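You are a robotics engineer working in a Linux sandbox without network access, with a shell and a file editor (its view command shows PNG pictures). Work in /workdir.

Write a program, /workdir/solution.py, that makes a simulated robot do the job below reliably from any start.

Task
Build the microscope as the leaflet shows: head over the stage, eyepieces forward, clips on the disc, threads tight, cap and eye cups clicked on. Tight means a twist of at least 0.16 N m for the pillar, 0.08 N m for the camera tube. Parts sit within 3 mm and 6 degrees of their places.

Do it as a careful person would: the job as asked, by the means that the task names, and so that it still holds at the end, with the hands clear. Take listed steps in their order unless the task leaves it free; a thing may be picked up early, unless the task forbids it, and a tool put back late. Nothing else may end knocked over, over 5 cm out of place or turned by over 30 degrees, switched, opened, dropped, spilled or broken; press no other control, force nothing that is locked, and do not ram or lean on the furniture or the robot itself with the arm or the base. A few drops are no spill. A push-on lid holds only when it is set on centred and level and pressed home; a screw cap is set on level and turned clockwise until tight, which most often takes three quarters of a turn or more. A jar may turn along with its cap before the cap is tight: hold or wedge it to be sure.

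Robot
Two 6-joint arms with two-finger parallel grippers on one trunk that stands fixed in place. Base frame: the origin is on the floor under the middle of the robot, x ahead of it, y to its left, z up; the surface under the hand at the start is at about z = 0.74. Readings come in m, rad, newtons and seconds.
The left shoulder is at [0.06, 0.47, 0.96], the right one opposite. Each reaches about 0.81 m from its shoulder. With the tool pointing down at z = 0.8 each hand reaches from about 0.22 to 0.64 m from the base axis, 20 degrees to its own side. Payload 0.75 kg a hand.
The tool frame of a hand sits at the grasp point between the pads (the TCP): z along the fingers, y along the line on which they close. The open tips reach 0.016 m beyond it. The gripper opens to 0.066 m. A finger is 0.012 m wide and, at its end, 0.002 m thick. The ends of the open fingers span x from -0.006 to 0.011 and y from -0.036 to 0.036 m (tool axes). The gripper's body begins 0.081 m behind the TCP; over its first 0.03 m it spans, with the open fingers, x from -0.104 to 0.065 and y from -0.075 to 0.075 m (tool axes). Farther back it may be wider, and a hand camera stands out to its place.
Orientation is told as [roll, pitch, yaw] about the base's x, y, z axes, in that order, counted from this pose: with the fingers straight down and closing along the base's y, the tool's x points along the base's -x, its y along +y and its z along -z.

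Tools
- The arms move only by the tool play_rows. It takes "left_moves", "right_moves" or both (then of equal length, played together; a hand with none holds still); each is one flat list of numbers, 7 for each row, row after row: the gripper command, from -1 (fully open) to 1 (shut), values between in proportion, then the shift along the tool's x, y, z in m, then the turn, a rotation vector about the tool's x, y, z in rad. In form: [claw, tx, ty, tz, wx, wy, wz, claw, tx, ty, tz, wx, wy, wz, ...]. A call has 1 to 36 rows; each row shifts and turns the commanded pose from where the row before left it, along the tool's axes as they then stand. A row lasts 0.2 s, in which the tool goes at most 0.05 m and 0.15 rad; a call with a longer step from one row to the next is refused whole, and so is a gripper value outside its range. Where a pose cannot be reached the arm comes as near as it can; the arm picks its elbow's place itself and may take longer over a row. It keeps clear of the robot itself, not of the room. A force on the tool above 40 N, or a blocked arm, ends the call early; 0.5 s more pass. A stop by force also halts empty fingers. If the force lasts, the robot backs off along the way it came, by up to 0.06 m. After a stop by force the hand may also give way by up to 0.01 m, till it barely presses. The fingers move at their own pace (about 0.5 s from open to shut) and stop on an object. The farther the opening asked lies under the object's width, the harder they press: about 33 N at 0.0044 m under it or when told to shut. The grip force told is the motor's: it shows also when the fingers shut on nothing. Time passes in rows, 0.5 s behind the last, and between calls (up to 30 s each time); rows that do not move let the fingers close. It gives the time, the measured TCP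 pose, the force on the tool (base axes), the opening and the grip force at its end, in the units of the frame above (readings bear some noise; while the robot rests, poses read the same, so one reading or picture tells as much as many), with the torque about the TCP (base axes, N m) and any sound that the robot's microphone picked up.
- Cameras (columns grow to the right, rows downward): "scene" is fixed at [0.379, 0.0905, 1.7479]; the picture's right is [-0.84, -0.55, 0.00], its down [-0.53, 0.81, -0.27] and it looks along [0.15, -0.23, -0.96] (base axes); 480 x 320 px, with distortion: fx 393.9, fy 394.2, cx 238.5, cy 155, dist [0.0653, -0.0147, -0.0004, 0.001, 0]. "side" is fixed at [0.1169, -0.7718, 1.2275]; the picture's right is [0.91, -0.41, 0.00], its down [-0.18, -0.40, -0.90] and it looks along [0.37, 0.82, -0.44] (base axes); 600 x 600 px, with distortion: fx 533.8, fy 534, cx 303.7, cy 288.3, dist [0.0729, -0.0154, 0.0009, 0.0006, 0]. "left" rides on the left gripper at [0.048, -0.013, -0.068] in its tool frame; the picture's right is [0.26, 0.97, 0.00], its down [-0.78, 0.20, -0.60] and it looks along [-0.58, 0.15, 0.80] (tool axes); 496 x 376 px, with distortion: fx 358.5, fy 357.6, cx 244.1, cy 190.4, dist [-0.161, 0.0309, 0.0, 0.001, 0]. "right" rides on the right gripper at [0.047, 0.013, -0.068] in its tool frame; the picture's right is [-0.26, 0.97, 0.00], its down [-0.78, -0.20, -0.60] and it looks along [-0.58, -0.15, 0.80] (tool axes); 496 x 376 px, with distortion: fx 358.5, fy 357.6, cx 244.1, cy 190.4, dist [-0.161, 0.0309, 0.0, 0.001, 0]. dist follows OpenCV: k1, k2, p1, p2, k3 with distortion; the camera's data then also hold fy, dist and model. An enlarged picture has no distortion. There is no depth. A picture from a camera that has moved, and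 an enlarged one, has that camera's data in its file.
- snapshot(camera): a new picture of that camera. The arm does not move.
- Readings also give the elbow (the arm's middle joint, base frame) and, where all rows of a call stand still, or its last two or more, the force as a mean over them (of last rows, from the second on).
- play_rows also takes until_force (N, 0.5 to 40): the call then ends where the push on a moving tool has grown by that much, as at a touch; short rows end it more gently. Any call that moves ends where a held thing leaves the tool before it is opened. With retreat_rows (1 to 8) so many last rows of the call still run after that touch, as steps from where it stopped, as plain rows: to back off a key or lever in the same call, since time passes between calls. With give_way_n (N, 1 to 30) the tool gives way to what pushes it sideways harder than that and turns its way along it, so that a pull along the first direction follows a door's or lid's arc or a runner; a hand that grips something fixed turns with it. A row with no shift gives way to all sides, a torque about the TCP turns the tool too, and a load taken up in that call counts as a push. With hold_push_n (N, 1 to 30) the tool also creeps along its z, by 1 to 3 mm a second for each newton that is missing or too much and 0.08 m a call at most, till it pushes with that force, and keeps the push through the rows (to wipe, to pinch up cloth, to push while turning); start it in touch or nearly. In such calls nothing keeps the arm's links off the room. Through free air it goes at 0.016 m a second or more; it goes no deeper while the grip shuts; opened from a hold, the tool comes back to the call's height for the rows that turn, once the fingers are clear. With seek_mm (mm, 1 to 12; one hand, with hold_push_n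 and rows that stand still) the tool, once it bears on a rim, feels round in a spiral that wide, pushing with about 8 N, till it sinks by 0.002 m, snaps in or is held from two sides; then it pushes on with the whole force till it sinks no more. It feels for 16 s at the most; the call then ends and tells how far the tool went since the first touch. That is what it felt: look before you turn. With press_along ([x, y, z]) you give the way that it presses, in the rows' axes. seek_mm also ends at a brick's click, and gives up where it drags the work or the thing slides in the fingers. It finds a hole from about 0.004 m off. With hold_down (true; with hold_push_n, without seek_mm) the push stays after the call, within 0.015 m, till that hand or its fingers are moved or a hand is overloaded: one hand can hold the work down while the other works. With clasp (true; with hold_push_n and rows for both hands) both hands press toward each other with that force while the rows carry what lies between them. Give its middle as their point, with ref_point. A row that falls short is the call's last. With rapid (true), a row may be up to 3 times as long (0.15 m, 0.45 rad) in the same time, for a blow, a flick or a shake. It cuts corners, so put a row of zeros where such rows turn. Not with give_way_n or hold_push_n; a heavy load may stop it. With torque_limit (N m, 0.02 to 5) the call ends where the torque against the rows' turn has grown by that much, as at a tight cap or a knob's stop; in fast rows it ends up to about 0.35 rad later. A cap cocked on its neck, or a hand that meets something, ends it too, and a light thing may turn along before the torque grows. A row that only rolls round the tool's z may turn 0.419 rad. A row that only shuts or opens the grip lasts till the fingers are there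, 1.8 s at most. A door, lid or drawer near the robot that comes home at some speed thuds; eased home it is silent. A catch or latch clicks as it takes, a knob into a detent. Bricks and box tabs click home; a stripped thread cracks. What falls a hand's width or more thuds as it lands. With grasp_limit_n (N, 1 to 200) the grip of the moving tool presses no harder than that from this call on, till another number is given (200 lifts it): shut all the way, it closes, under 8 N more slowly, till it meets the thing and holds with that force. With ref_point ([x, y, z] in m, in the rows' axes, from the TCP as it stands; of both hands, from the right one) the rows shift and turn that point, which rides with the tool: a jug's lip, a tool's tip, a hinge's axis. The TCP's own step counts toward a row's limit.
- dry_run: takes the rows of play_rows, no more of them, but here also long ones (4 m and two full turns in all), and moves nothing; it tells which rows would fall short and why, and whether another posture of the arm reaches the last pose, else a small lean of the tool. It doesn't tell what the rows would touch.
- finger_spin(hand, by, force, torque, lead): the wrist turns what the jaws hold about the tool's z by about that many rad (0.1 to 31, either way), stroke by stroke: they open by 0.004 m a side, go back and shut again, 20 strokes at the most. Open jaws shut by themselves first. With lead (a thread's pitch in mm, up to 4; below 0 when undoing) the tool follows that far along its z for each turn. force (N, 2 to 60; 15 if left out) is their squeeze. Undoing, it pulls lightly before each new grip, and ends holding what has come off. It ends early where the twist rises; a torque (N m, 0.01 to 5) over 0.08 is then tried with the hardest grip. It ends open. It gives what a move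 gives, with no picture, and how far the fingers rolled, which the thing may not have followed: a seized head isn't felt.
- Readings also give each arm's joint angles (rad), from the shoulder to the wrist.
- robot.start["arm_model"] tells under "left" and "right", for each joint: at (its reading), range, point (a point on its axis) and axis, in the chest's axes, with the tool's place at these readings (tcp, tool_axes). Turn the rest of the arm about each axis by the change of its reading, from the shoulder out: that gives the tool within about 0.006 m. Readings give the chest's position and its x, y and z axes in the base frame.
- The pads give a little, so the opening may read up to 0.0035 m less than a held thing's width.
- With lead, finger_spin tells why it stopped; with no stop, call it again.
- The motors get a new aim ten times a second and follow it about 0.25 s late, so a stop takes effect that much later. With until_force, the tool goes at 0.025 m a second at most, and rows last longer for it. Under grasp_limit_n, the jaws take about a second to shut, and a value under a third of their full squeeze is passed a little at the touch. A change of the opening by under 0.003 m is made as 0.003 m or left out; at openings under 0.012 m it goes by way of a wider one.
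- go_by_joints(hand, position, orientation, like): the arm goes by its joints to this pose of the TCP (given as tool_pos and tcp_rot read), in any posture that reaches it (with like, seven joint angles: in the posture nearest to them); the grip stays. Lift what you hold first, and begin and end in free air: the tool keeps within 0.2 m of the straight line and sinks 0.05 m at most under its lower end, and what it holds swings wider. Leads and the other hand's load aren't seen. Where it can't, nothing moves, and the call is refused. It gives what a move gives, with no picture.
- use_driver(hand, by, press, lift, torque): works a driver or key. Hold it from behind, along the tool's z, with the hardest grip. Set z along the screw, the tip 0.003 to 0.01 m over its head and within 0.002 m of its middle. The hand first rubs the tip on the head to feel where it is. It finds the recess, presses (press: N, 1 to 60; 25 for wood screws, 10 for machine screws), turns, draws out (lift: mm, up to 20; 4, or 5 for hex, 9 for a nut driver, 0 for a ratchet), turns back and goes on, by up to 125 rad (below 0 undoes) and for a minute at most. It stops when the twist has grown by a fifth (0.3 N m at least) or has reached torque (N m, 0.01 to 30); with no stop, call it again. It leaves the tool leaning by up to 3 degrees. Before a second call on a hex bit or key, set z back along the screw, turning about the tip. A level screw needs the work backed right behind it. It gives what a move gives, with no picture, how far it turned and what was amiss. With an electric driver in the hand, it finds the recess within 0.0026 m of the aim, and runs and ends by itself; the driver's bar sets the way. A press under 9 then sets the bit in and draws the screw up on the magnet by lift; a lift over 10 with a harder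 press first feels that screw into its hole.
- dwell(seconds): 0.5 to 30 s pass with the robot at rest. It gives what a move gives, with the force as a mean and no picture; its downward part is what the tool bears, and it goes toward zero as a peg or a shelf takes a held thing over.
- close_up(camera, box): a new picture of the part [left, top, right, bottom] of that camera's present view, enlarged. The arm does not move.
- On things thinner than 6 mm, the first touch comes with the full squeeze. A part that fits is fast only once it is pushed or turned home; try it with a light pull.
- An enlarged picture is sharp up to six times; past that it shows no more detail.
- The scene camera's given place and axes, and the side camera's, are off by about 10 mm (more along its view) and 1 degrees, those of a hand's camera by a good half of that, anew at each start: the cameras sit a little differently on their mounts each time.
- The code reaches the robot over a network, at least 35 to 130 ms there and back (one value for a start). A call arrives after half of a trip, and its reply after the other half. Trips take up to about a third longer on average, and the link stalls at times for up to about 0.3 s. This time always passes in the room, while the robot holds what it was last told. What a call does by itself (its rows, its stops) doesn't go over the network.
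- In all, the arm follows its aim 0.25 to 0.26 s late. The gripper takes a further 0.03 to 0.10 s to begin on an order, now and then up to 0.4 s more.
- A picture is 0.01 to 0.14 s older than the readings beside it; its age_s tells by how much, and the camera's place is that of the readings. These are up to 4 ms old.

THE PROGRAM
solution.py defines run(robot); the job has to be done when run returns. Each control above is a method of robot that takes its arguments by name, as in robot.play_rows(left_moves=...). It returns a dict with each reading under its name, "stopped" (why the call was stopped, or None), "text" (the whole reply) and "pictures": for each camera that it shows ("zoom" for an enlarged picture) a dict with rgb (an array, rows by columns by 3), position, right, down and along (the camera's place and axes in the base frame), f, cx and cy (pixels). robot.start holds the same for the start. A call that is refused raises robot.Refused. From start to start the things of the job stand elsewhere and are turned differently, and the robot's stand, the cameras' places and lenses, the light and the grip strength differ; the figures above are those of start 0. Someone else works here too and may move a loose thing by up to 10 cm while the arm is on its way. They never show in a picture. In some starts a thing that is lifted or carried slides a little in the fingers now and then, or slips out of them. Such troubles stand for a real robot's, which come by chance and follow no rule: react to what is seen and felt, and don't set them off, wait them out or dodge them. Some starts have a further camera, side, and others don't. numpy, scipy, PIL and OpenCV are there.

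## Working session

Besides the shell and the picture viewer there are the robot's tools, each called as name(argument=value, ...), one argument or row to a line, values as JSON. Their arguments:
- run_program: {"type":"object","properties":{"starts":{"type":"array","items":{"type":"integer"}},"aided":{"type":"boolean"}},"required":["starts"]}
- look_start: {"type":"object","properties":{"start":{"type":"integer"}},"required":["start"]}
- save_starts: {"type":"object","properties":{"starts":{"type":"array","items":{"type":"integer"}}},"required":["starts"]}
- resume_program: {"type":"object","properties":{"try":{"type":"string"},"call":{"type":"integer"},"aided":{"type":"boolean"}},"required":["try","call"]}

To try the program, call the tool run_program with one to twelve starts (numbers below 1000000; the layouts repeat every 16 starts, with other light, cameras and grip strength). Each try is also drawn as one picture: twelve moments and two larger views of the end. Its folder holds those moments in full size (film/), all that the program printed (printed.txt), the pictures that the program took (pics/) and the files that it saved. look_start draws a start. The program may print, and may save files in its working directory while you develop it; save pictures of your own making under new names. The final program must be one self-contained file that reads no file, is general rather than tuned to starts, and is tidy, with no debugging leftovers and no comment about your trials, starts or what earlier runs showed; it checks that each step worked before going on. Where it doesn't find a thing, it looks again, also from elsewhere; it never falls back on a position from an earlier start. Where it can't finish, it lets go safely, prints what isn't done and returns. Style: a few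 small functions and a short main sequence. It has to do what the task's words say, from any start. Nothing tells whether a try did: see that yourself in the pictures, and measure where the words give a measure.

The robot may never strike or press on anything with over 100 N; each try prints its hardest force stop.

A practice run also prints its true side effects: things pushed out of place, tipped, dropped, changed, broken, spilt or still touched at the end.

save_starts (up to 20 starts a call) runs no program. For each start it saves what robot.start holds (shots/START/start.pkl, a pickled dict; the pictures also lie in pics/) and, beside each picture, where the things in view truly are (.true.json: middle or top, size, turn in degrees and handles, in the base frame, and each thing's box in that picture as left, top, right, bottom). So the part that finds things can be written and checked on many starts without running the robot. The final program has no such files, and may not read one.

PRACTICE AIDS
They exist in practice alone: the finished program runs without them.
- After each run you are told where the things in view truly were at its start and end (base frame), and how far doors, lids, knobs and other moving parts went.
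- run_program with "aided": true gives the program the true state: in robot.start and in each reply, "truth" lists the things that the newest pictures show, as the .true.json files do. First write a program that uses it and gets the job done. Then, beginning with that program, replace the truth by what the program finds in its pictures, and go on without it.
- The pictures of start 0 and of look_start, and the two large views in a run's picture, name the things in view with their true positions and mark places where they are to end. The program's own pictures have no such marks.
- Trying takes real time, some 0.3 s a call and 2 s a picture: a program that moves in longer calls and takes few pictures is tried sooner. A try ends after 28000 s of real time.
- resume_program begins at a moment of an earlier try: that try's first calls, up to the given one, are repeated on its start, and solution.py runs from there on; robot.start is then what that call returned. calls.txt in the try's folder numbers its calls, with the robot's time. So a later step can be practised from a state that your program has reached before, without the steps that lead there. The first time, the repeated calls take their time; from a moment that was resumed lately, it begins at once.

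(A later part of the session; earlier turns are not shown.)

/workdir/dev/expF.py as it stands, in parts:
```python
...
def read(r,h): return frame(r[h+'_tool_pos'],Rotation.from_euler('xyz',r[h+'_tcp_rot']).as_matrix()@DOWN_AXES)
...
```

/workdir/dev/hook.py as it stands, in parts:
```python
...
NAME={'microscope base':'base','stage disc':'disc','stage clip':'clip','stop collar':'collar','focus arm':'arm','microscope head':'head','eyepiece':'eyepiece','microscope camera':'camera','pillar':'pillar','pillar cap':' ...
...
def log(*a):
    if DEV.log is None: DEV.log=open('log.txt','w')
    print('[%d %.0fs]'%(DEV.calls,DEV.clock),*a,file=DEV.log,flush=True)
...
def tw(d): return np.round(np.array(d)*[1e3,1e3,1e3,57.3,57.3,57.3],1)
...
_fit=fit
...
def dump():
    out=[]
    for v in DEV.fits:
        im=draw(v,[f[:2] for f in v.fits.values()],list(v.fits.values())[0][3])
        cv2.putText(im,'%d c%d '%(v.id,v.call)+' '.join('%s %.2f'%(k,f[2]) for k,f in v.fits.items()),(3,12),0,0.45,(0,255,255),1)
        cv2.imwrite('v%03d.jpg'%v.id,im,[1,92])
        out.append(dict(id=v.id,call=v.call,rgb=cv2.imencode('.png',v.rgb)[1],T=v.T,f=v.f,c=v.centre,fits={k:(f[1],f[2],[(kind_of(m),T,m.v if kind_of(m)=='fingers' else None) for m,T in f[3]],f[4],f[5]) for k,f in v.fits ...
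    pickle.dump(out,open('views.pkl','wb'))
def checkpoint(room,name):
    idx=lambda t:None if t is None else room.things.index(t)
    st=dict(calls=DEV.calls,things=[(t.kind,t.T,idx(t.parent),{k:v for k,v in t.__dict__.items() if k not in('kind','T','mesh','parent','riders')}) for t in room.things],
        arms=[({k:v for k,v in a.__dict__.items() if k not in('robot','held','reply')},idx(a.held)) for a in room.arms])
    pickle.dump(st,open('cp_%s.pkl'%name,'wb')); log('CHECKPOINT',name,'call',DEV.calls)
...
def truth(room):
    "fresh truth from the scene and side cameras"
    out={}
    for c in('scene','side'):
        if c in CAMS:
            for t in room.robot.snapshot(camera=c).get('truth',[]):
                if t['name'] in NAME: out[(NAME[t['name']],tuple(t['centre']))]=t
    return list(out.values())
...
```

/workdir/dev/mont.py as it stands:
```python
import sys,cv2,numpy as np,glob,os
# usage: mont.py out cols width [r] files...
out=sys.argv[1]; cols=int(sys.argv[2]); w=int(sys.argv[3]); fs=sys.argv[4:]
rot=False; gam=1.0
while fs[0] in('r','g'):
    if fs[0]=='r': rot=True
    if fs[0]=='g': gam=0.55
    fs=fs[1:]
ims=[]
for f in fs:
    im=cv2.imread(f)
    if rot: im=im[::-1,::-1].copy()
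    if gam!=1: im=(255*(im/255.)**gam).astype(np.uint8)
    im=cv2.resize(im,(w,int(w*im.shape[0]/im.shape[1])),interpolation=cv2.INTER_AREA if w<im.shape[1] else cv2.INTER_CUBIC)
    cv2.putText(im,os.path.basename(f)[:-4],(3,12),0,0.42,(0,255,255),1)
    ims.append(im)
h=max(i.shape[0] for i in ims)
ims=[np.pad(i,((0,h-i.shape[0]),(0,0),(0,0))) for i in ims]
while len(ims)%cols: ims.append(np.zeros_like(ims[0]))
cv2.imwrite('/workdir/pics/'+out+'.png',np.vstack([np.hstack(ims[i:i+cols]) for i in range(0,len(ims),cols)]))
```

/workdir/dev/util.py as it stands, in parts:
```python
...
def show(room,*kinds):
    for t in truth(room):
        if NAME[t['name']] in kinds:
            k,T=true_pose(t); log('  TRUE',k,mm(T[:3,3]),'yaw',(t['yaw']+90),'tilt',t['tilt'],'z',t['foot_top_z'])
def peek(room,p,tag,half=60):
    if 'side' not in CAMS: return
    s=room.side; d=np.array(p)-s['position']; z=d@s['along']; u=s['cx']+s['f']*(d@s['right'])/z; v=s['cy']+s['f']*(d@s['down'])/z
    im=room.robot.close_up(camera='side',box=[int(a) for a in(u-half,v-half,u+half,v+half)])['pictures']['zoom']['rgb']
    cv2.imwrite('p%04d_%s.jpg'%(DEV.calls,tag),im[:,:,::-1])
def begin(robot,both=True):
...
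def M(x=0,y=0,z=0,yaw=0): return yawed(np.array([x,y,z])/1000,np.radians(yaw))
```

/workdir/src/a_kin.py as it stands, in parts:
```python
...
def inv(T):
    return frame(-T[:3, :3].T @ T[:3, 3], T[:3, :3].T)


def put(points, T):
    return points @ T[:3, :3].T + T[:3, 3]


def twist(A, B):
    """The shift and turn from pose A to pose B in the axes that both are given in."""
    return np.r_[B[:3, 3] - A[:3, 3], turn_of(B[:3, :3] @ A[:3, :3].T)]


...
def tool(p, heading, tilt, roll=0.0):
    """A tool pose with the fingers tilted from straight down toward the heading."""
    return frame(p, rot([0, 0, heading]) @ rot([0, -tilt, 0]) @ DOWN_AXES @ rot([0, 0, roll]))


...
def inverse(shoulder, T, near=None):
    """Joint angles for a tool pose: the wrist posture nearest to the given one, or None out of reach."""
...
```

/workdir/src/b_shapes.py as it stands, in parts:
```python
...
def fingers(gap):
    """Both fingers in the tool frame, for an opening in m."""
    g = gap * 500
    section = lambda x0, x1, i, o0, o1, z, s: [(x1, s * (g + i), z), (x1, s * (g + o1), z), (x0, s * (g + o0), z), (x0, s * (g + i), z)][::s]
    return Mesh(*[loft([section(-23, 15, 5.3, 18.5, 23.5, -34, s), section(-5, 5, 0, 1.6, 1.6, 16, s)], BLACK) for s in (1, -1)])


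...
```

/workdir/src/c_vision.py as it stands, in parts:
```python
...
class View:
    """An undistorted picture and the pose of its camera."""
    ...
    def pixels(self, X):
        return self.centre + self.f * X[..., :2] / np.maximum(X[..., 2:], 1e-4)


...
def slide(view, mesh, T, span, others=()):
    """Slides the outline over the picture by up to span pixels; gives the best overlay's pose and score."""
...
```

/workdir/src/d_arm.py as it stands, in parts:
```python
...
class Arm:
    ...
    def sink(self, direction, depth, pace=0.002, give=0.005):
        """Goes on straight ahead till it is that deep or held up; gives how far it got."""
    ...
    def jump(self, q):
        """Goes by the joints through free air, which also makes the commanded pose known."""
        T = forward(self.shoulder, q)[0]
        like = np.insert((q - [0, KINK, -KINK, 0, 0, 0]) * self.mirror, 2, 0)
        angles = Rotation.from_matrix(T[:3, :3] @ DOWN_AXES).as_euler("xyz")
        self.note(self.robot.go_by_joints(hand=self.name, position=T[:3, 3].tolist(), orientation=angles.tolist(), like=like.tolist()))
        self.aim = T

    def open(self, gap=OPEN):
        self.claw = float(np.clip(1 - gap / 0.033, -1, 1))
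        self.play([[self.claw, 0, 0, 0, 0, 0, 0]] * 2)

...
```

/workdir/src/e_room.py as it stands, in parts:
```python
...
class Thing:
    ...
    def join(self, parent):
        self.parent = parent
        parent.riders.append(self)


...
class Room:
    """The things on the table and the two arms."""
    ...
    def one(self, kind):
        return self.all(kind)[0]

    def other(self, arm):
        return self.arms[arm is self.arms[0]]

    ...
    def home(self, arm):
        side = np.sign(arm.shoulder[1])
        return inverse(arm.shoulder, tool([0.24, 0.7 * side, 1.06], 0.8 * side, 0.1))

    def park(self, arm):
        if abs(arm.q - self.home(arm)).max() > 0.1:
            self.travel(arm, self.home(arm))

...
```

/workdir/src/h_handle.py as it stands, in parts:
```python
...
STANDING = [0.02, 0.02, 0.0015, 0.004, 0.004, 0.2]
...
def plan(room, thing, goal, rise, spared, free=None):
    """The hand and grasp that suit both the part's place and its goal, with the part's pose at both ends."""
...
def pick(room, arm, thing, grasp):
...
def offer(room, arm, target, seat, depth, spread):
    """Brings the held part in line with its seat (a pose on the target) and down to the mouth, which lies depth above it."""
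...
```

```bash
cd /workdir; cat src/f_calib.py src/h_handle.py; cat dev/mk.sh dev/hook.py dev/util.py dev/m3.py
```

```text
# ---------------------------------------------------------------- calibration of an arm on the microscope's base

ERROR_SPREAD = np.r_[[0.05] * 6, 0.003, 0.003, 0.008, [0.02] * 3, [0.005] * 3, [0.015] * 3]
FINGERTIPS = (0.0039, 0.0, -0.0015)
BASE_MARKS = np.array([(x, y, 0.02) for x in (-0.1, 0, 0.1) for y in (-0.07, 0.07)])


def viewpoints(room, arm, count):
    """Postures, as unlike as can be, from which the hand's camera sees the base."""
    base, rng, found = room.one("base"), np.random.default_rng(0), []
    outward = np.arctan2(*(base.T[:3, 3] - arm.shoulder)[1::-1])
    for _ in range(2000):
        camera = tool(put(0.02 * UP, base.T), outward + rng.uniform(-1.2, 1.2), rng.uniform(0.3, 1.05), rng.uniform(-1.3, 1.3) + np.pi / 2)
        q = arm.joints(camera @ frame(-rng.uniform(0.2, 0.34) * UP) @ inv(arm.mount))
        if strain(q) < 2.5 and q[4] > 0 and room.clearance(arm, q) > 0.055:
            found.append(q)
        if len(found) == 120:
            break
    chosen = [min(found, key=strain)]
    while len(chosen) < count:
        chosen.append(max(found, key=lambda q: min(np.linalg.norm((q - c) * [2, 2, 1.5, 1, 1, 0.7]) for c in chosen)))
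    order = chosen[:1]
    while len(order) < count:
        order.append(min((q for q in chosen if not any(q is o for o in order)), key=lambda q: abs(q - order[-1]).sum()))
    return order


def solve_errors(arm, base, sightings):
    """Fits the arm's errors to the base's poses as its camera saw them; gives each sighting's misfit in pixels."""
    def misfits(errors):
        pairs = [(put(BASE_MARKS, inv(arm.pose(q, errors) @ arm.mount) @ base.T), put(BASE_MARKS, T)) for q, T in sightings]
        return np.array([310 * (a[:, :2] / a[:, 2:] - b[:, :2] / b[:, 2:]).ravel() for a, b in pairs])

    def residuals(x):
        errors = x * ERROR_SPREAD
        return np.r_[np.arcsinh(misfits(errors) / 1.5).ravel() * 1.5, x]

    arm.errors = least_squares(residuals, arm.errors / ERROR_SPREAD + 1e-3, max_nfev=25).x * ERROR_SPREAD
    return np.sqrt((misfits(arm.errors) ** 2).mean(1))


def find_fingers(arm, views):
    """The camera's pose on the tool, from the fingers' outline: they alone stay dark in every picture."""
    view = copy.copy(views[0])
    view.__dict__.pop("slopes", None)
    view.image = np.sort([v.image for v in views], axis=0)[-2]
    mesh, usual, tries = fingers(arm.gap), inv(moved(np.eye(4), arm.errors[12:]) @ arm.mount) @ frame(FINGERTIPS), []
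    for depth in (-0.003, 0, 0.003):
        start = shifted(usual, depth * UP)
        start = shifted(start, put(0.01 * UP, slide(view, mesh, start, 20)[0]) - put(0.01 * UP, start))
        tries.append(fit(view, mesh, start, usual, [0.002] * 3 + [0.005] * 3, reaches=(8, 8, 6, 6, 4, 4, 3, 3, 2, 2)))
    T, quality = max(tries, key=lambda found: found[1])
    if quality < 0.5:
        raise Trouble(f"the {arm.name} fingers were not recognised")
    return inv(T)


def calibrate(room, arm):
    """Finds the errors of the arm's readings and the true place of its camera."""
    base, views, sightings = room.one("base"), [], []
    for q in viewpoints(room, arm, 9):
        room.travel(arm, q, 0.05)
        view = arm.look()
        views.append(view)
        others = room.scene(view, arm, base)
        T = slide(view, base.mesh, inv(view.T) @ base.T, 70 if len(sightings) < 4 else 30, others)[0]
        for _ in range(2):
            others = [(m, T @ inv(base.T) @ view.T @ U) for m, U in room.scene(view, None, base)] + others[-1:]
            T, quality = fit(view, base.mesh, T, T, [0.02] * 3 + [0.1] * 3, others, (10, 8, 6, 5, 4, 3, 2, 2, 1.5, 1.5))
        if quality > 0.4:
            sightings.append((arm.q, T))
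            misfit = solve_errors(arm, base, sightings)
    if len(sightings) < 6 or np.sort(misfit)[5] > 2:
        raise Trouble(f"the {arm.name} camera did not recognise the base")
    mount = find_fingers(arm, views)
    arm.errors[12:] = twist(np.eye(4), moved(np.eye(4), arm.errors[12:]) @ arm.mount @ inv(mount))
    arm.mount = mount


# ---------------------------------------------------------------- picking up and setting down

STANDING = [0.02, 0.02, 0.0015, 0.004, 0.004, 0.2]
ANY_WAY = np.radians(np.arange(0, 360, 15))


class Grip:
    """How a part is taken: the point between the pads, the width there, the squeeze and the ways the hand may head."""

    def __init__(self, point, width, force, headings=None, tilts=range(0, 70, 10)):
        self.point, self.width, self.force = np.array(point) / 1000, width / 1000, force
        self.headings, self.tilts = headings, np.radians(tilts)
        self.opening = min(OPEN, self.width + 0.018)

    def poses(self, tips_down):
        """Tool poses in the part's frame; with tips_down the point is how low the fingertips may reach."""
        for heading in [0] if self.headings is None else self.headings:
            for tilt in self.tilts:
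                T = tool(self.point, heading, tilt)
                yield T @ frame((0, 0, -0.012)) if tips_down else T


GRIPS = {
    "disc": Grip((0, 0, 8.5), 56, 15),
    "clip": Grip((0, 0, 17), 12.8, 30, ANY_WAY),
    "pillar": Grip((0, 0, 120), 22, 35, tilts=range(40, 95, 10)),
    "collar": Grip((0, 0, 8), 38, 15, tilts=range(30, 70, 10)),
    "arm": Grip((-3, 0, 38), 41.6, 40, [0], range(20, 70, 5)),
    "cap": Grip((0, 0, 8), 26, 25),
    "head": Grip((9, 0, 95), 19, 40, ANY_WAY),
    "tube": Grip((0, 0, 32), 30, 20),
    "camera": Grip((0, 0, 36), 40, 25),
    "eyepiece": Grip((0, 0, 28), 30, 25),
    "cup": Grip((0, 0, 13), 36, 8),
}


def spins(T, free):
    return [T @ yawed((0, 0, 0), a) for a in ANY_WAY] if free else [T]


def easiest(room, arm, options, grasp, gap, rises, skip, spared, bound):
    """Of several poses of a part, the one that is easiest to hold it at; gives the cost and the pose."""
    ranked = []
    for T in options:
        postures = [arm.joints(shifted(T, rise * T[:3, 2]) @ grasp) for rise in rises] + [arm.joints(T @ grasp @ frame(-0.05 * UP))]
        cost = max(map(strain, postures))
        if cost < bound and max(abs(q - postures[0]).max() for q in postures) < 1.2:
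            ranked.append((cost, T, postures))
    best = bound, None
    for cost, T, postures in sorted(ranked, key=lambda option: option[0]):
        if cost < best[0]:
            space = min(room.clearance(arm, q, gap, skip, spared) for q in postures)
            if space > 0.003 and cost + 0.006 / space < best[0]:
                best = cost + 0.006 / space, T
    return best


def plan(room, thing, goal, rise, spared, free=None):
    """The hand and grasp that suit both the part's place and its goal, with the part's pose at both ends."""
    grip, best, choice = GRIPS[thing.kind], 30, None
    round_part = grip.headings is None
    holders = [thing] + [t for t in room.things if t.kind in ("rest", "cradle", "foot")]
    for arm in room.arms:
        for grasp in grip.poses(True):
            base = 0.4 * (1 + grasp[2, 2])
            cost, end = easiest(room, arm, spins(goal, round_part if free is None else free), grasp, grip.width + 0.008, (0, rise), [thing], spared, best - base)
            if end is not None:
                more, start = easiest(room, arm, spins(thing.T, round_part), grasp, grip.opening, (0, 0.03), [], holders, best - base - cost)
                if start is not None:
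                    best, choice = base + cost + more, (arm, grasp, start, end)
    return choice


def locate(room, arm, thing, view, spread=STANDING, span=25):
    """Corrects a thing's pose from a picture; gives the share of its outline that was found."""
    others, prior = room.scene(view, arm, thing), inv(view.T) @ thing.T
    start = slide(view, thing.mesh, prior, span, others)[0] if span else prior
    if span:
        middle, up = put(thing.mesh.middle, start), prior[:3, 2]
        start = shifted(prior, middle * (put(thing.mesh.middle, prior) @ up) / (middle @ up) - put(thing.mesh.middle, prior)) if abs(middle @ up) > 0.3 * np.linalg.norm(middle) else start
    T, quality = fit(view, thing.mesh, start, prior, spread, others, (8, 6, 4, 3, 2, 2, 1.5, 1.5) if span else (4, 3, 2, 2, 1.5, 1.5))
    if quality > 0.3:
        thing.move_to(view.T @ T)
    return quality


def check_hold(room, arm, view, spread):
    """Corrects the held part's pose in the hand from a picture."""
    thing, prior = arm.held, inv(arm.mount) @ arm.hold
    T, quality = fit(view, thing.mesh, prior, prior, spread, [(fingers(arm.gap), inv(arm.mount))], (12, 10, 8, 6, 4, 3, 2, 2, 1.5, 1.5))
    if quality > 0.3:
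        arm.hold = arm.mount @ T
    return quality


def pick(room, arm, thing, grasp):
    grip, hold = GRIPS[thing.kind], inv(grasp)
    spread = STANDING[:5] + [1e-4 if grip.headings is None else 0.2]
    back = lambda distance: thing.T @ grasp @ frame(-distance * UP)
    arm.open()
    room.travel(arm, arm.joints(back(0.075)) if arm.joints(back(0.075)) is not None else arm.joints(back(0.05)))
    if locate(room, arm, thing, arm.look(), spread) < 0.3:
        raise Trouble(f"the {thing.kind} is not where it was")
    ahead = back(0)[:3, 2]
    arm.run_up(back(0), ahead, 0.028)
    locate(room, arm, thing, arm.look(), [0.002, 0.002, 0.001, 0.004, 0.004, spread[5] / 5], 0)
    arm.open(grip.opening)
    if arm.feed(back(0), ahead) @ ahead > 0.003:
        raise Trouble(f"the fingers did not get round the {thing.kind}")
    before = arm.pose()
    arm.shut(grip.force)
    arm.held, arm.hold = thing, inv(before) @ thing.T
    arm.hold[1, 3] += -put(grip.point, arm.hold)[1]
    arm.line(shifted(arm.pose(), 0.03 * UP), pace=0.005)
    check_hold(room, arm, arm.look(), [0.002] * 3 + [0.05, 0.05, spread[5] / 4])


def offer(room, arm, target, seat, depth, spread):
    """Brings the held part in line with its seat (a pose on the target) and down to the mouth, which lies depth above it."""
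    hold_spread = [0.001] * 3 + [0.02, 0.02, 1e-4 if GRIPS[arm.held.kind].headings is None else 0.02]
    goal = lambda rise: target.T @ seat @ frame(rise * UP) @ inv(arm.hold)
    room.travel(arm, arm.joints(goal(depth + 0.008) @ frame(-0.045 * UP)), 0.02)
    view = arm.look()
    check_hold(room, arm, view, hold_spread)
    if locate(room, arm, target, view, spread, 15) < 0.3:
        raise Trouble(f"the {target.kind} is not where it was")
    axis = (target.T @ seat)[:3, 2]
    arm.run_up(goal(depth + 0.001), -axis, 0.016)
    arm.feed(goal(depth + 0.001), -axis, arm.hold[:3, 3], 0.009)
    view = arm.look()
    check_hold(room, arm, view, hold_spread)
    locate(room, arm, target, view, np.minimum(spread, [0.001] * 3 + [0.003] * 2 + [0.01]), 0)
    arm.feed(goal(depth + 0.001), -axis, arm.hold[:3, 3])
    return goal(0), axis


def release(room, arm, rise=0.05):
    thing = arm.held
    thing.move_to(arm.pose() @ arm.hold)
    arm.open(min(OPEN, arm.gap + 0.016))
    arm.held = None
    pose = arm.pose()
    arm.line(pose @ frame(-rise * UP), pace=0.008)
#!/bin/bash
# mk.sh main.py [checkpoint.pkl]
cd /workdir; cat src/*.py dev/hook.py dev/util.py > solution.py
if [ -n "$2" ]; then python - "$2" >> solution.py <<'P'
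import sys,base64,zlib,pickle
b=open(sys.argv[1],'rb').read(); print('BLOB=%r'%base64.b64encode(zlib.compress(b))); print('call',pickle.loads(b)['calls'],file=sys.stderr)
P
else echo 'BLOB=None' >> solution.py; fi
cat dev/$1 >> solution.py; python -m py_compile solution.py


# ---- dev hooks
import pickle,time,base64,zlib
np.set_printoptions(precision=2,suppress=True,linewidth=200)
NAME={'microscope base':'base','stage disc':'disc','stage clip':'clip','stop collar':'collar','focus arm':'arm','microscope head':'head','eyepiece':'eyepiece','microscope camera':'camera','pillar':'pillar','pillar cap':'cap','eye cup':'cup','camera tube':'tube','eyepiece rest':'rest'}
def true_pose(t):
    k=NAME[t['name']]; yaw=np.radians(t['yaw']+(0 if k=='clip' else 90)); R=rot([0,0,yaw])
    off={'clip':-0.0155,'arm':0.0556,'head':0.013}.get(k,0)
    p=np.array(t['centre'])+R@[off,0,0]; p[2]=t['foot_top_z'][0]
    return k,frame(p,R)
def true_things(truth):
    B=[true_pose(t) for t in truth if t['name'] in NAME]
    for k,T in list(B):
        if k in('camera','pillar'): U=T.copy(); U[2,3]=0.74; B.append(({'camera':'cradle','pillar':'foot'}[k],U))
    return [Thing(k,T) for k,T in B]
class DEV: calls=0; n=0; fits=[]; log=None; clock=0; truth=None
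def log(*a):
    if DEV.log is None: DEV.log=open('log.txt','w')
    print('[%d %.0fs]'%(DEV.calls,DEV.clock),*a,file=DEV.log,flush=True)
def mm(d): return np.round(np.array(d)*1000,1)
def tw(d): return np.round(np.array(d)*[1e3,1e3,1e3,57.3,57.3,57.3],1)
class Spy:
    Refused=None
    def __init__(s,r): s.r=r; s.start=r.start; s.Refused=r.Refused
    def __getattr__(s,k):
        f=getattr(s.r,k)
        def g(**kw):
            r=f(**kw); DEV.calls+=1; DEV.clock=r.get('clock',DEV.clock)
            if r.get('truth'): DEV.truth=r['truth']
            if r['stopped']: log('STOPPED',k,r['stopped'])
            for l in r['text'].split('\n'):
                if not l.startswith(('clock','left','right','chest')) and k in('play_rows','dwell','finger_spin'): log('TEXT',l[:200])
            return r
        return g
def draw(view,scene,others=(),k=1,gam=0.6):
    im=cv2.resize((255*(view.rgb[:,:,::-1]/255.)**gam).astype(np.uint8),None,fx=k,fy=k,interpolation=cv2.INTER_CUBIC)
    for i,(m,T) in enumerate(scene):
        P=outline(view,m,T,[*scene,*others],500)[0]
        for u,v in (view.pixels(put(P,T))+0.5)*k-0.5:
            u,v=int(round(u)),int(round(v)); im[v:v+k,u:u+k]=[(0,0,255),(0,255,0),(255,0,255),(255,255,0)][i%4]
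    return im
def kind_of(m): return next((k for k,v in SHAPES.items() if v is m),'fingers')
_fit=fit
def fit(view,mesh,T,prior,spread,others=(),reaches=(8,6,4,3,2,2,1.5,1.5)):
    U,q=_fit(view,mesh,T,prior,spread,others,reaches)
    if not hasattr(view,'id') or view.owner!=id(view): view.id=DEV.n; DEV.n+=1; view.owner=id(view); view.fits={}; view.call=DEV.calls; DEV.fits.append(view)
    k=kind_of(mesh); view.fits[k]=(mesh,U,q,others,prior,spread)
    return U,q
def dump():
    out=[]
    for v in DEV.fits:
        im=draw(v,[f[:2] for f in v.fits.values()],list(v.fits.values())[0][3])
        cv2.putText(im,'%d c%d '%(v.id,v.call)+' '.join('%s %.2f'%(k,f[2]) for k,f in v.fits.items()),(3,12),0,0.45,(0,255,255),1)
        cv2.imwrite('v%03d.jpg'%v.id,im,[1,92])
        out.append(dict(id=v.id,call=v.call,rgb=cv2.imencode('.png',v.rgb)[1],T=v.T,f=v.f,c=v.centre,fits={k:(f[1],f[2],[(kind_of(m),T,m.v if kind_of(m)=='fingers' else None) for m,T in f[3]],f[4],f[5]) for k,f in v.fits.items()}))
    pickle.dump(out,open('views.pkl','wb'))
def checkpoint(room,name):
    idx=lambda t:None if t is None else room.things.index(t)
    st=dict(calls=DEV.calls,things=[(t.kind,t.T,idx(t.parent),{k:v for k,v in t.__dict__.items() if k not in('kind','T','mesh','parent','riders')}) for t in room.things],
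        arms=[({k:v for k,v in a.__dict__.items() if k not in('robot','held','reply')},idx(a.held)) for a in room.arms])
    pickle.dump(st,open('cp_%s.pkl'%name,'wb')); log('CHECKPOINT',name,'call',DEV.calls)
def restore(robot,blob):
    st=pickle.loads(zlib.decompress(base64.b64decode(blob))); room=Room.__new__(Room); room.robot=robot; DEV.calls=st['calls']
    room.things=[Thing(k,T) for k,T,p,d in st['things']]
    for t,(k,T,p,d) in zip(room.things,st['things']):
        t.__dict__.update(d)
        if p is not None: t.join(room.things[p])
    room.arms=[]
    for d,h in st['arms']:
        a=Arm.__new__(Arm); a.__dict__.update(d); a.robot=robot; a.held=None if h is None else room.things[h]; room.arms.append(a)
    return room
def truth(room):
    "fresh truth from the scene and side cameras"
    out={}
    for c in('scene','side'):
        if c in CAMS:
            for t in room.robot.snapshot(camera=c).get('truth',[]):
                if t['name'] in NAME: out[(NAME[t['name']],tuple(t['centre']))]=t
    return list(out.values())
CAMS=('scene','side')
def run(robot):
    robot=Spy(robot)
    try: main(robot)
    finally: dump()
_locate=locate
def locate(room,arm,thing,view,spread=STANDING,span=25):
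    T=thing.T.copy(); q=_locate(room,arm,thing,view,spread,span); log(' locate',thing.kind,'v%d q%.2f'%(view.id,q),tw(twist(T,thing.T)),'at',mm(thing.T[:3,3])); return q
_ch=check_hold
def check_hold(room,arm,view,spread):
    T=arm.pose()@arm.hold; q=_ch(room,arm,view,spread); log(' hold',arm.held.kind,'v%d q%.2f'%(view.id,q),tw(twist(T,arm.pose()@arm.hold)),'gap',mm(arm.gap)); return q
_feed=Arm.feed
def feed(s,goal,direction,point=np.zeros(3),*a,**k):
    c=DEV.calls; r=_feed(s,goal,direction,point,*a,**k); log(' feed',DEV.calls-c,'miss',mm(r),tw(twist(s.pose(),goal))[3:],'F',s.force); return r
Arm.feed=feed
_sink=Arm.sink
def sink(s,direction,depth,*a,**k):
    c=DEV.calls; T=s.pose(); r=_sink(s,direction,depth,*a,**k); log(' sink',DEV.calls-c,'of',mm(depth),'got',mm(r),tw(twist(T,s.pose())),'F',s.force); return r
Arm.sink=sink
_plan=plan
def plan(room,thing,*a,**k):
    t=time.process_time(); c=_plan(room,thing,*a,**k)
    if c:
        hd=lambda T:np.degrees(np.arctan2(T[1,2],T[0,2])).round()
        log('plan',thing.kind,c[0].name,'tilt',np.degrees(np.arccos(-c[1][2,2])).round(),'q',np.degrees(c[0].joints(c[2]@c[1])).round(),np.degrees(c[0].joints(c[3]@c[1])).round(),'cpu %.1f'%(time.process_time()-t))
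    else: log('plan',thing.kind,None)
    return c
def show(room,*kinds):
    for t in truth(room):
        if NAME[t['name']] in kinds:
            k,T=true_pose(t); log('  TRUE',k,mm(T[:3,3]),'yaw',(t['yaw']+90),'tilt',t['tilt'],'z',t['foot_top_z'])
def peek(room,p,tag,half=60):
    if 'side' not in CAMS: return
    s=room.side; d=np.array(p)-s['position']; z=d@s['along']; u=s['cx']+s['f']*(d@s['right'])/z; v=s['cy']+s['f']*(d@s['down'])/z
    im=room.robot.close_up(camera='side',box=[int(a) for a in(u-half,v-half,u+half,v+half)])['pictures']['zoom']['rgb']
    cv2.imwrite('p%04d_%s.jpg'%(DEV.calls,tag),im[:,:,::-1])
def begin(robot,both=True):
    global CAMS
    if BLOB: room=restore(robot,BLOB); room.side=robot.snapshot(camera='side')['pictures']['side']; return room
    CAMS=[c for c in CAMS if c in robot.start['pictures']]
    room=Room(robot); room.side=robot.start['pictures'].get('side')
    for a in room.arms: a.jump(room.home(a))
    room.things=true_things(truth(room)); log([t.kind for t in room.things])
    for a in room.arms[::-1]:
        calibrate(room,a); log('errors',np.degrees(a.errors[:9]),mm(a.errors[9:12]),tw(a.errors[12:]))
        if a.name=='left': room.park(a)
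    checkpoint(room,'cal'); return room
def M(x=0,y=0,z=0,yaw=0): return yawed(np.array([x,y,z])/1000,np.radians(yaw))
def transfer(room,thing,target,seat,depth,spread=STANDING,force=0,free=None):
    arm,grasp,start,end=plan(room,thing,target.T@seat,depth+.02,[target],free)
    room.park(room.other(arm)); thing.T=start; seat=inv(target.T)@end
    pick(room,arm,thing,grasp)
    goal,axis=offer(room,arm,target,seat,depth,spread)
    peek(room,(goal@arm.hold)[:3,3],'mouth')
    arm.feed(goal,-axis,arm.hold[:3,3],short=-.003,steer=0,pace=.003)
    show(room,thing.kind)
    if force:
        for f in force:
            log('press',f,arm.press(-axis,f),mm(put(arm.hold[:3,3],goal)-put(arm.hold[:3,3],arm.pose())),arm.force)
        show(room,thing.kind)
    peek(room,(goal@arm.hold)[:3,3],'in')
    release(room,arm); thing.join(target)
    locate(room,arm,thing,arm.look(),[.003]*3+[.05,.05,.05],0); log('SEAT',tw(twist(np.eye(4),inv(target.T@seat)@thing.T)))
    show(room,thing.kind,'base'); checkpoint(room,thing.kind)
def main(robot):
    room=begin(robot); base=room.one('base')
    transfer(room,room.one('disc'),base,M(-28,0,20),.003)
    for clip,s in zip(sorted(room.all('clip'),key=lambda t:-t.T[1,3]),(1,-1)):
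        transfer(room,clip,base,M(-28,53.5*s,22,-90*s),.008,force=(8,16,24))
```

View /workdir/start0/pics/000_side.png

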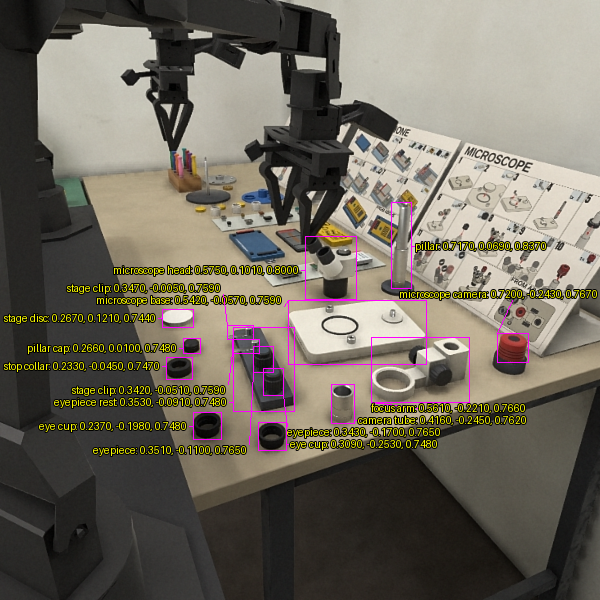

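View /workdir/start0/pics/000_scene.png

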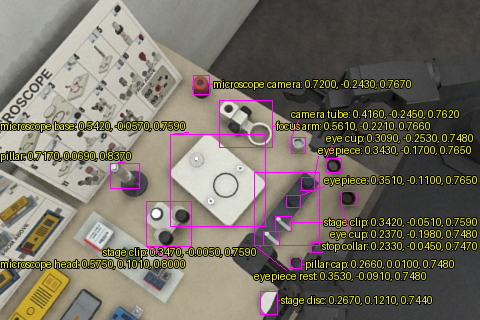

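```bash
cd /workdir; cat > dev/m4.py <<'E'
def bring(room,thing,target,seat,depth,spread=STANDING,free=None):
    arm,grasp,start,end=plan(room,thing,target.T@seat,depth+.02,[target],free)
    room.park(room.other(arm)); thing.T=start; seat=inv(target.T)@end
    pick(room,arm,thing,grasp)
    show(room,thing.kind)
    goal,axis=offer(room,arm,target,seat,depth,spread)
    peek(room,(goal@arm.hold)[:3,3],'mouth')
    show(room,thing.kind)
    arm.sink(-axis,depth+.004)
    show(room,thing.kind,'base')
    peek(room,(goal@arm.hold)[:3,3],'in')
    return arm
def main(robot):
    room=begin(robot); base=room.one('base')
    for t in truth(room):
        if NAME[t['name']] in('pillar','base'): log(t)
    arm=bring(room,room.one('pillar'),base,M(72,0,24),.015)
    checkpoint(room,'onstud')
E
dev/mk.sh m4.py runs/013_start4/cp_clip.pkl; tail -3 runs/013_start4/calls.txt
```

```text
194 242.2 s close_up
195 242.3 s snapshot
196 242.4 s snapshotcall 196
```

resume_program(
  try="013_start4",
  call=196,
  aided=true,
)

```text
start 4: the program crashed; ended at 275 s after 30 calls; force stops 0; side effects: scope pillar is still touched; picture: runs/017_start4/film.png
truly, at the start (base frame, m): microscope base middle [0.507, -0.052, 0.759], turned -94.0 degrees; stage disc middle [0.266, 0.066, 0.744], turned -88.0 degrees; stage clip middle [0.339, 0.054, 0.759], turned 174.0 degrees; stage clip middle [0.335, 0.008, 0.759], turned 174.0 degrees; stop collar middle [0.266, -0.06, 0.747], turned -91.0 degrees; focus arm middle [0.532, -0.208, 0.766], turned -76.0 degrees; microscope head middle [0.523, 0.112, 0.8], turned -93.0 degrees; eyepiece middle [0.345, -0.051, 0.765], turned -96.0 degrees; eyepiece middle [0.339, -0.111, 0.765], turned -96.0 degrees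; microscope camera middle [0.656, -0.223, 0.767], turned -93.0 degrees; pillar middle [0.661, 0.095, 0.837], turned -53.0 degrees; pillar cap middle [0.359, -0.184, 0.748], turned -83.0 degrees; eye cup middle [0.239, -0.165, 0.748], turned -67.0 degrees; eye cup middle [0.253, -0.246, 0.748], turned -98.0 degrees; camera tube middle [0.367, -0.259, 0.762], turned -97.0 degrees; eyepiece rest middle [0.347, -0.031, 0.748], turned -96.0 degrees
truly, at the end (base frame, m): microscope base middle [0.507, -0.052, 0.759], turned -94.0 degrees; stage disc middle [0.299, 0.065, 0.744], turned -110.0 degrees; stage clip middle [0.191, 0.103, 0.745], turned -141.0 degrees; stage clip middle [0.335, 0.008, 0.759], turned 174.0 degrees; stop collar middle [0.266, -0.06, 0.747], turned -91.0 degrees; focus arm middle [0.532, -0.208, 0.766], turned -76.0 degrees; microscope head middle [0.523, 0.112, 0.8], turned -93.0 degrees; eyepiece middle [0.345, -0.051, 0.765], turned -96.0 degrees; eyepiece middle [0.339, -0.111, 0.765], turned -96.0 degrees; microscope camera middle [0.656, -0.223, 0.767], turned -93.0 degrees; pillar middle [0.572, -0.011, 0.875], turned -79.0 degrees; pillar cap middle [0.359, -0.184, 0.748], turned -83.0 degrees; eye cup middle [0.239, -0.165, 0.748], turned -67.0 degrees; eye cup middle [0.253, -0.246, 0.748], turned -98.0 degrees; camera tube middle [0.367, -0.259, 0.762], turned -97.0 degrees; pillar rest middle [0.661, 0.095, 0.75], turned -53.0 degrees
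Traceback (most recent call last):
  File "solution.py", line 1002, in run
    try: main(robot)
         ~~~~^^^^^^^
  File "solution.py", line 1064, in main
    arm=bring(room,room.one('pillar'),base,M(72,0,24),.015)
  File "solution.py", line 1053, in bring
    goal,axis=offer(room,arm,target,seat,depth,spread)
              ~~~~~^^^^^^^^^^^^^^^^^^^^^^^^^^^^^^^^^^^
  File "solution.py", line 901, in offer
    raise Trouble(f"the {target.kind} is not where it was")
<run_path>.Trouble: the base is not where it was
```

```bash
cd /workdir; cat runs/017_start4/log.txt | cut -c1-220; head -5 runs/017_start4/calls.txt; sed -n '40,60p' runs/017_start4/calls.txt; echo; sed -n '40,60p' runs/013_start4/calls.txt; ls runs/017_start4 runs/013_start4
```

```text
[199 0s] {'name': 'microscope base', 'centre': [0.507, -0.052, 0.759], 'size': [0.15, 0.21, 0.039], 'yaw': -94.0, 'tilt': 0, 'foot_top_z': [0.74, 0.779]}
[199 0s] {'name': 'pillar', 'centre': [0.661, 0.095, 0.837], 'size': [0.028, 0.028, 0.178], 'yaw': -53.0, 'tilt': 0, 'foot_top_z': [0.748, 0.926]}
[199 0s] plan pillar left tilt 80.0 q [-24.  66.  61.  54. -39. -43.] [-34.  77.  35.  84. -46. -72.] cpu 0.7
[205 256s]  locate pillar v0 q0.79 [-0.5 -3.1 -0.2 -0.   0.  -0. ] at [660.5  91.9 747.8]
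[207 258s]  locate pillar v1 q0.77 [-0.1  1.2 -0.1 -0.  -0.   0. ] at [660.4  93.1 747.7]
[219 268s]  feed 11 miss [1.  0.6 1.1] [-0.3  0.   0. ] F [-4.2  2.6  1.2]
[222 272s]  hold pillar v2 q0.71 [-0.   1.6  0.6  0.7  0.  -0. ] gap 21.2
[224 272s]   TRUE pillar [661.  94. 775.] yaw 37.0 tilt 1 z [0.775, 0.954]
[226 274s]  hold pillar v3 q0.60 [-0.3  0.1  0.   0.   0.1  0. ] gap 21.2
[226 274s]  locate base v3 q0.00 [0. 0. 0. 0. 0. 0.] at [507.8 -51.4 739.2]
1 2.6 s go_by_joints
2 5.6 s go_by_joints
3 5.7 s snapshot
4 5.8 s snapshot
5 11.4 s play_rows
40 96.1 s play_rows
41 96.2 s close_up
42 98.9 s play_rows
43 104.4 s play_rows
44 104.5 s close_up
45 106.0 s play_rows
46 106.1 s close_up
47 107.1 s play_rows
48 107.9 s play_rows
49 108.7 s play_rows
50 109.5 s play_rows
51 110.2 s play_rows
52 111.0 s play_rows
53 111.9 s play_rows
54 112.7 s play_rows
55 113.5 s play_rows
56 115.8 s play_rows
57 116.6 s play_rows
58 117.4 s play_rows
59 118.2 s play_rows
60 119.0 s play_rows

40 96.1 s play_rows
41 96.2 s close_up
42 98.9 s play_rows
43 104.4 s play_rows
44 104.5 s close_up
45 106.0 s play_rows
46 106.1 s close_up
47 107.1 s play_rows
48 107.9 s play_rows
49 108.7 s play_rows
50 109.5 s play_rows
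51 110.2 s play_rows
52 111.0 s play_rows
53 111.9 s play_rows
54 112.7 s play_rows
55 113.5 s play_rows
56 115.8 s play_rows
57 116.6 s play_rows
58 117.4 s play_rows
59 118.2 s play_rows
60 119.0 s play_rows
runs/013_start4:
calls.txt
cp_cal.pkl
cp_clip.pkl
cp_disc.pkl
film
film.png
log.txt
p0079_mouth.jpg
p0086_in.jpg
p0125_mouth.jpg
p0138_in.jpg
p0178_mouth.jpg
p0191_in.jpg
pics
printed.txt
solution.py
v000.jpg
v001.jpg
v002.jpg
v003.jpg
v004.jpg
v005.jpg
v006.jpg
v007.jpg
v008.jpg
v009.jpg
v010.jpg
v011.jpg
v012.jpg
v013.jpg
v014.jpg
v015.jpg
v016.jpg
v017.jpg
v018.jpg
v019.jpg
v020.jpg
v021.jpg
v022.jpg
v023.jpg
v024.jpg
v025.jpg
v026.jpg
v027.jpg
v028.jpg
v029.jpg
v030.jpg
v031.jpg
v032.jpg
v033.jpg
v034.jpg
v035.jpg
v036.jpg
v037.jpg
views.pkl

runs/017_start4:
calls.txt
film
film.png
log.txt
pics
printed.txt
solution.py
v000.jpg
v001.jpg
v002.jpg
v003.jpg
views.pkl
```

View /workdir/runs/017_start4/film.png

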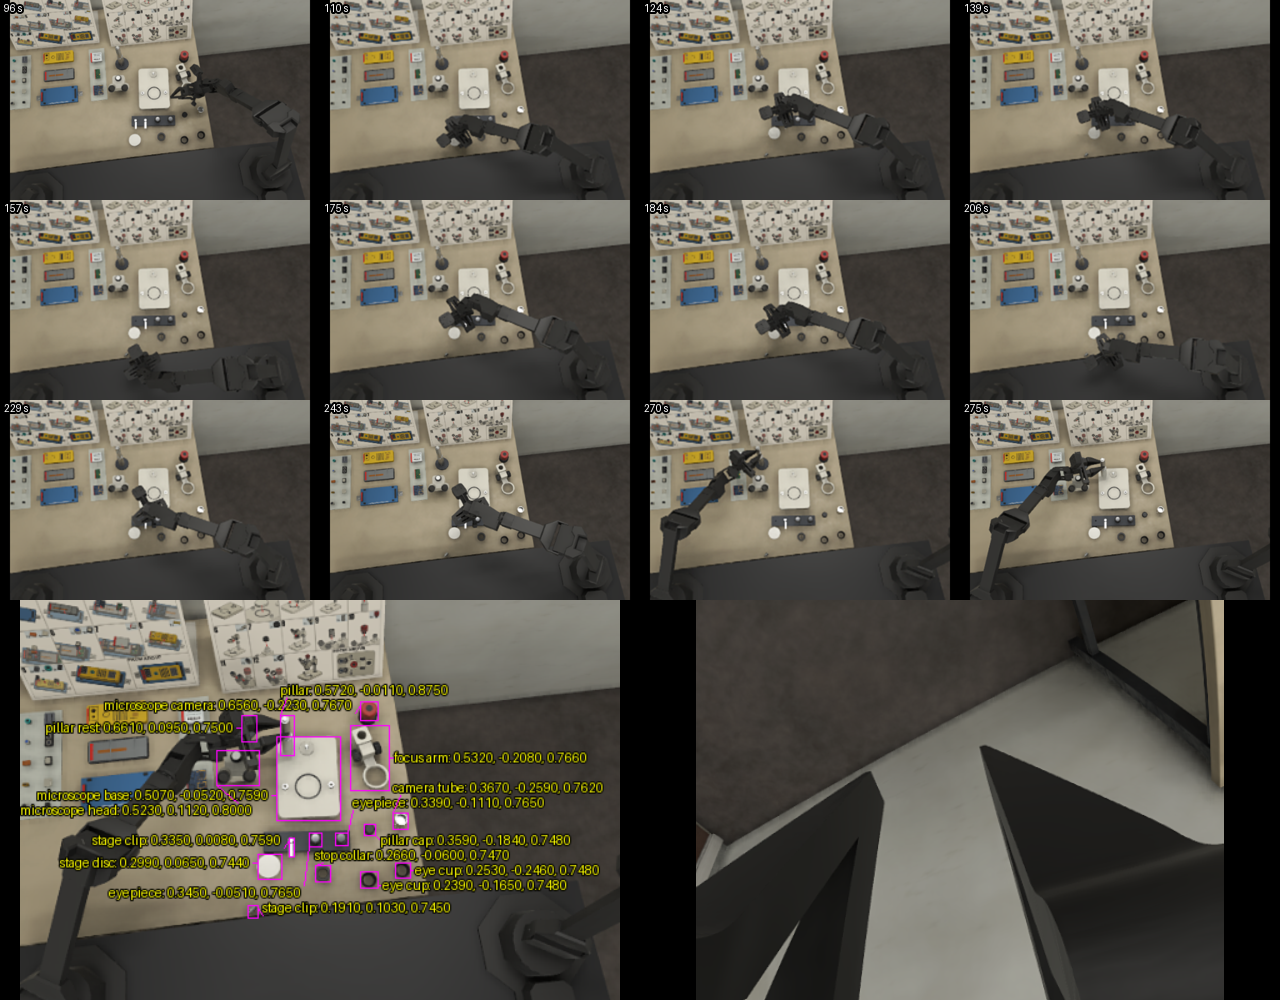

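```bash
cd /workdir; python dev/mont.py a 2 600 runs/017_start4/v00[0-3].jpg
```

```text
(no output)
```

View /workdir/pics/a.png

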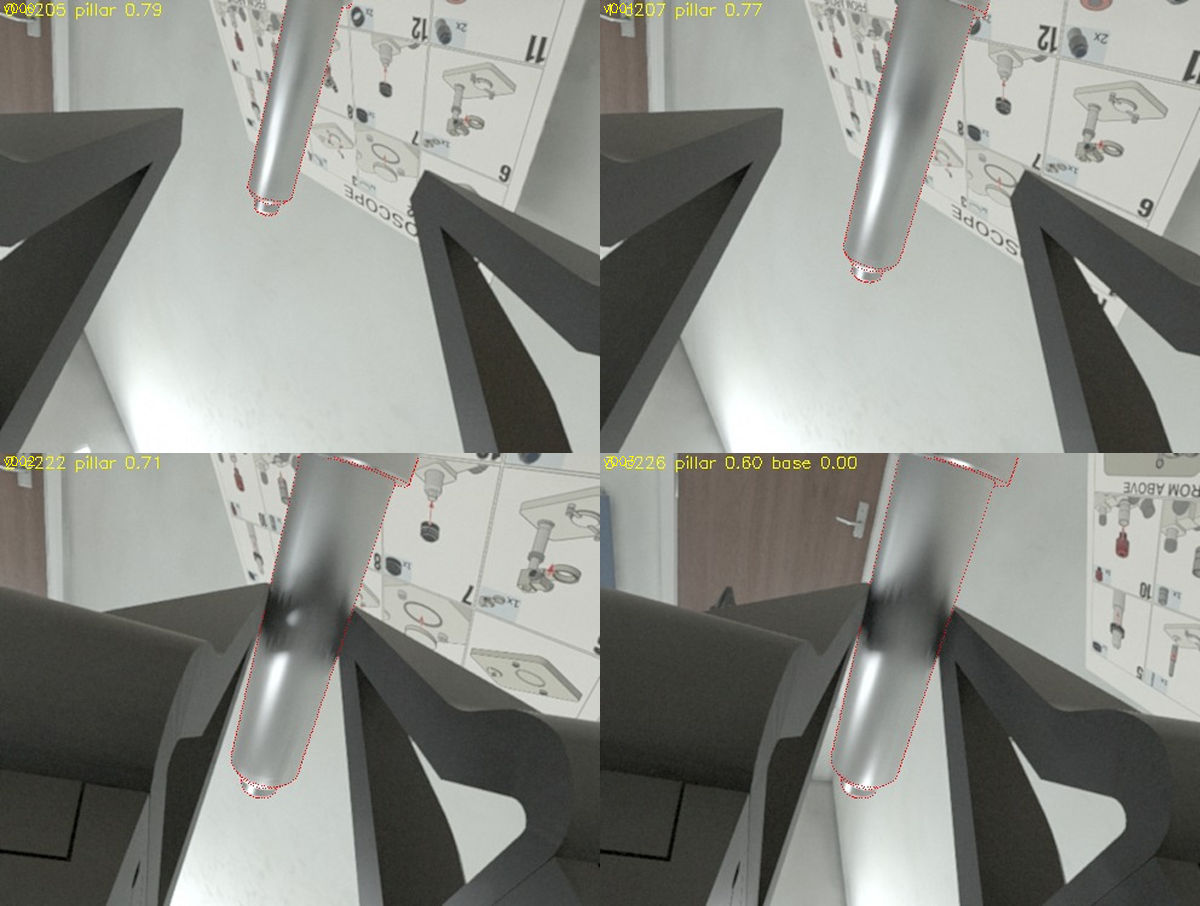

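```bash
cd /workdir
cat > dev/mh.py <<'E'
def main(robot):
    room=Room(robot); room.side=s=robot.start['pictures']['side']
    for a in room.arms: a.jump(room.home(a))
    a=room.arms[0]; out=[]
    p=np.array([0.33,-0.28,0.98]); c=np.array(s['position']); az=np.arctan2(*(p-c)[1::-1])
    for k,(r,gap) in enumerate([(90,.066),(-90,.02),(0,.066),(180,.02)]):
        a.open(gap)
        q=inverse(a.shoulder,tool(p,az,np.radians(-25),np.radians(r)))
        a.jump(q)
        d=p+[0,0,.09]-c; z=d@s['along']; u=s['cx']+s['f']*(d@s['right'])/z; v=s['cy']+s['f']*(d@s['down'])/z
        pic=robot.close_up(camera='side',box=[int(x) for x in(u-170,max(0,v-170),u+170,max(0,v-170)+340)])['pictures']['zoom']
        out.append((pic,a.reading,a.gap))
    pickle.dump(out,open('hand.pkl','wb'))
E
dev/mk.sh mh.py
```

```text
(no output)
```

run_program(
  starts=[4],
)

```text
start 4: the program ran to its end; ended at 21 s after 14 calls; force stops 0; side effects: none; picture: runs/018_start4/film.png
truly, at the start (base frame, m): microscope base middle [0.507, -0.052, 0.759], turned -94.0 degrees; stage disc middle [0.266, 0.066, 0.744], turned -88.0 degrees; stage clip middle [0.339, 0.054, 0.759], turned 174.0 degrees; stage clip middle [0.335, 0.008, 0.759], turned 174.0 degrees; stop collar middle [0.266, -0.06, 0.747], turned -91.0 degrees; focus arm middle [0.532, -0.208, 0.766], turned -76.0 degrees; microscope head middle [0.523, 0.112, 0.8], turned -93.0 degrees; eyepiece middle [0.345, -0.051, 0.765], turned -96.0 degrees; eyepiece middle [0.339, -0.111, 0.765], turned -96.0 degrees; microscope camera middle [0.656, -0.223, 0.767], turned -93.0 degrees; pillar middle [0.661, 0.095, 0.837], turned -53.0 degrees; pillar cap middle [0.359, -0.184, 0.748], turned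 -83.0 degrees; eye cup middle [0.239, -0.165, 0.748], turned -67.0 degrees; eye cup middle [0.253, -0.246, 0.748], turned -98.0 degrees; camera tube middle [0.367, -0.259, 0.762], turned -97.0 degrees; eyepiece rest middle [0.347, -0.031, 0.748], turned -96.0 degrees
truly, at the end (base frame, m): microscope base middle [0.507, -0.052, 0.759], turned -94.0 degrees; stage disc middle [0.266, 0.066, 0.744], turned -88.0 degrees; stage clip middle [0.339, 0.054, 0.759], turned 174.0 degrees; stage clip middle [0.335, 0.008, 0.759], turned 174.0 degrees; stop collar middle [0.266, -0.06, 0.747], turned -91.0 degrees; focus arm middle [0.532, -0.208, 0.766], turned -76.0 degrees; microscope head middle [0.523, 0.112, 0.8], turned -93.0 degrees; eyepiece middle [0.345, -0.051, 0.765], turned -96.0 degrees; eyepiece middle [0.339, -0.111, 0.765], turned -96.0 degrees; microscope camera middle [0.656, -0.223, 0.767], turned -93.0 degrees; pillar middle [0.661, 0.095, 0.837], turned -53.0 degrees; pillar cap middle [0.359, -0.184, 0.748], turned -83.0 degrees; eye cup middle [0.239, -0.165, 0.748], turned -67.0 degrees; eye cup middle [0.253, -0.246, 0.748], turned -98.0 degrees; camera tube middle [0.367, -0.259, 0.762], turned -97.0 degrees; eyepiece rest middle [0.347, -0.031, 0.748], turned -96.0 degrees
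```

```bash
cd /workdir; cat > dev/lib.py <<'E'
import glob,sys
exec(''.join(open(f).read() for f in sorted(glob.glob('/workdir/src/*.py')))+open('/workdir/dev/hook.py').read())
E
cat > dev/t.py <<'E'
exec(open('dev/lib.py').read())
out=pickle.load(open('runs/018_start4/hand.pkl','rb'))
for k,(pic,R,gap) in enumerate(out):
    v=View(pic); T=inv(v.T)@R
    im=(255*(v.rgb[:,:,::-1]/255.)**0.45).astype(np.uint8).copy()
    # align fingers by eye-free fit
    U=slide(v,fingers(gap),T,60)[0]; U,q=_fit(v,fingers(gap),U,U,[.004]*3+[.03]*3); print(q,tw(twist(T,U)),v.size)
    # grid in the tool plane facing the camera
    ax=0 if k<2 else 1
    for a in range(-120,121,20):
        for z in range(-200,21,20):
            p=np.zeros(3); p[ax]=a; p[2]=z; u=v.pixels(put(p/1000,U)).round().astype(int)
            cv2.circle(im,tuple(map(int,u)),2 if a%100 or z%100 else 4,(0,255,0) if a>=0 else (0,0,255),-1)
    cv2.imwrite('pics/h%d.png'%k,im)
E
python dev/t.py; python dev/mont.py a 2 640 pics/h[0-3].png
```

```text
0.3310535165115242 [-2.3 -6.3 -0.3  1.5 -1.1  1.1] [600 600]
0.5027793691651736 [ 5.9 -5.3  0.   0.2 -0.8  4. ] [600 600]
0.24854560620052368 [ 6.3 -6.4  0.2  0.4  0.6  0.7] [600 600]
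0.3066287448600562 [ 1.6 -7.5 -0.7  0.7  0.1 -0.1] [600 600]
```

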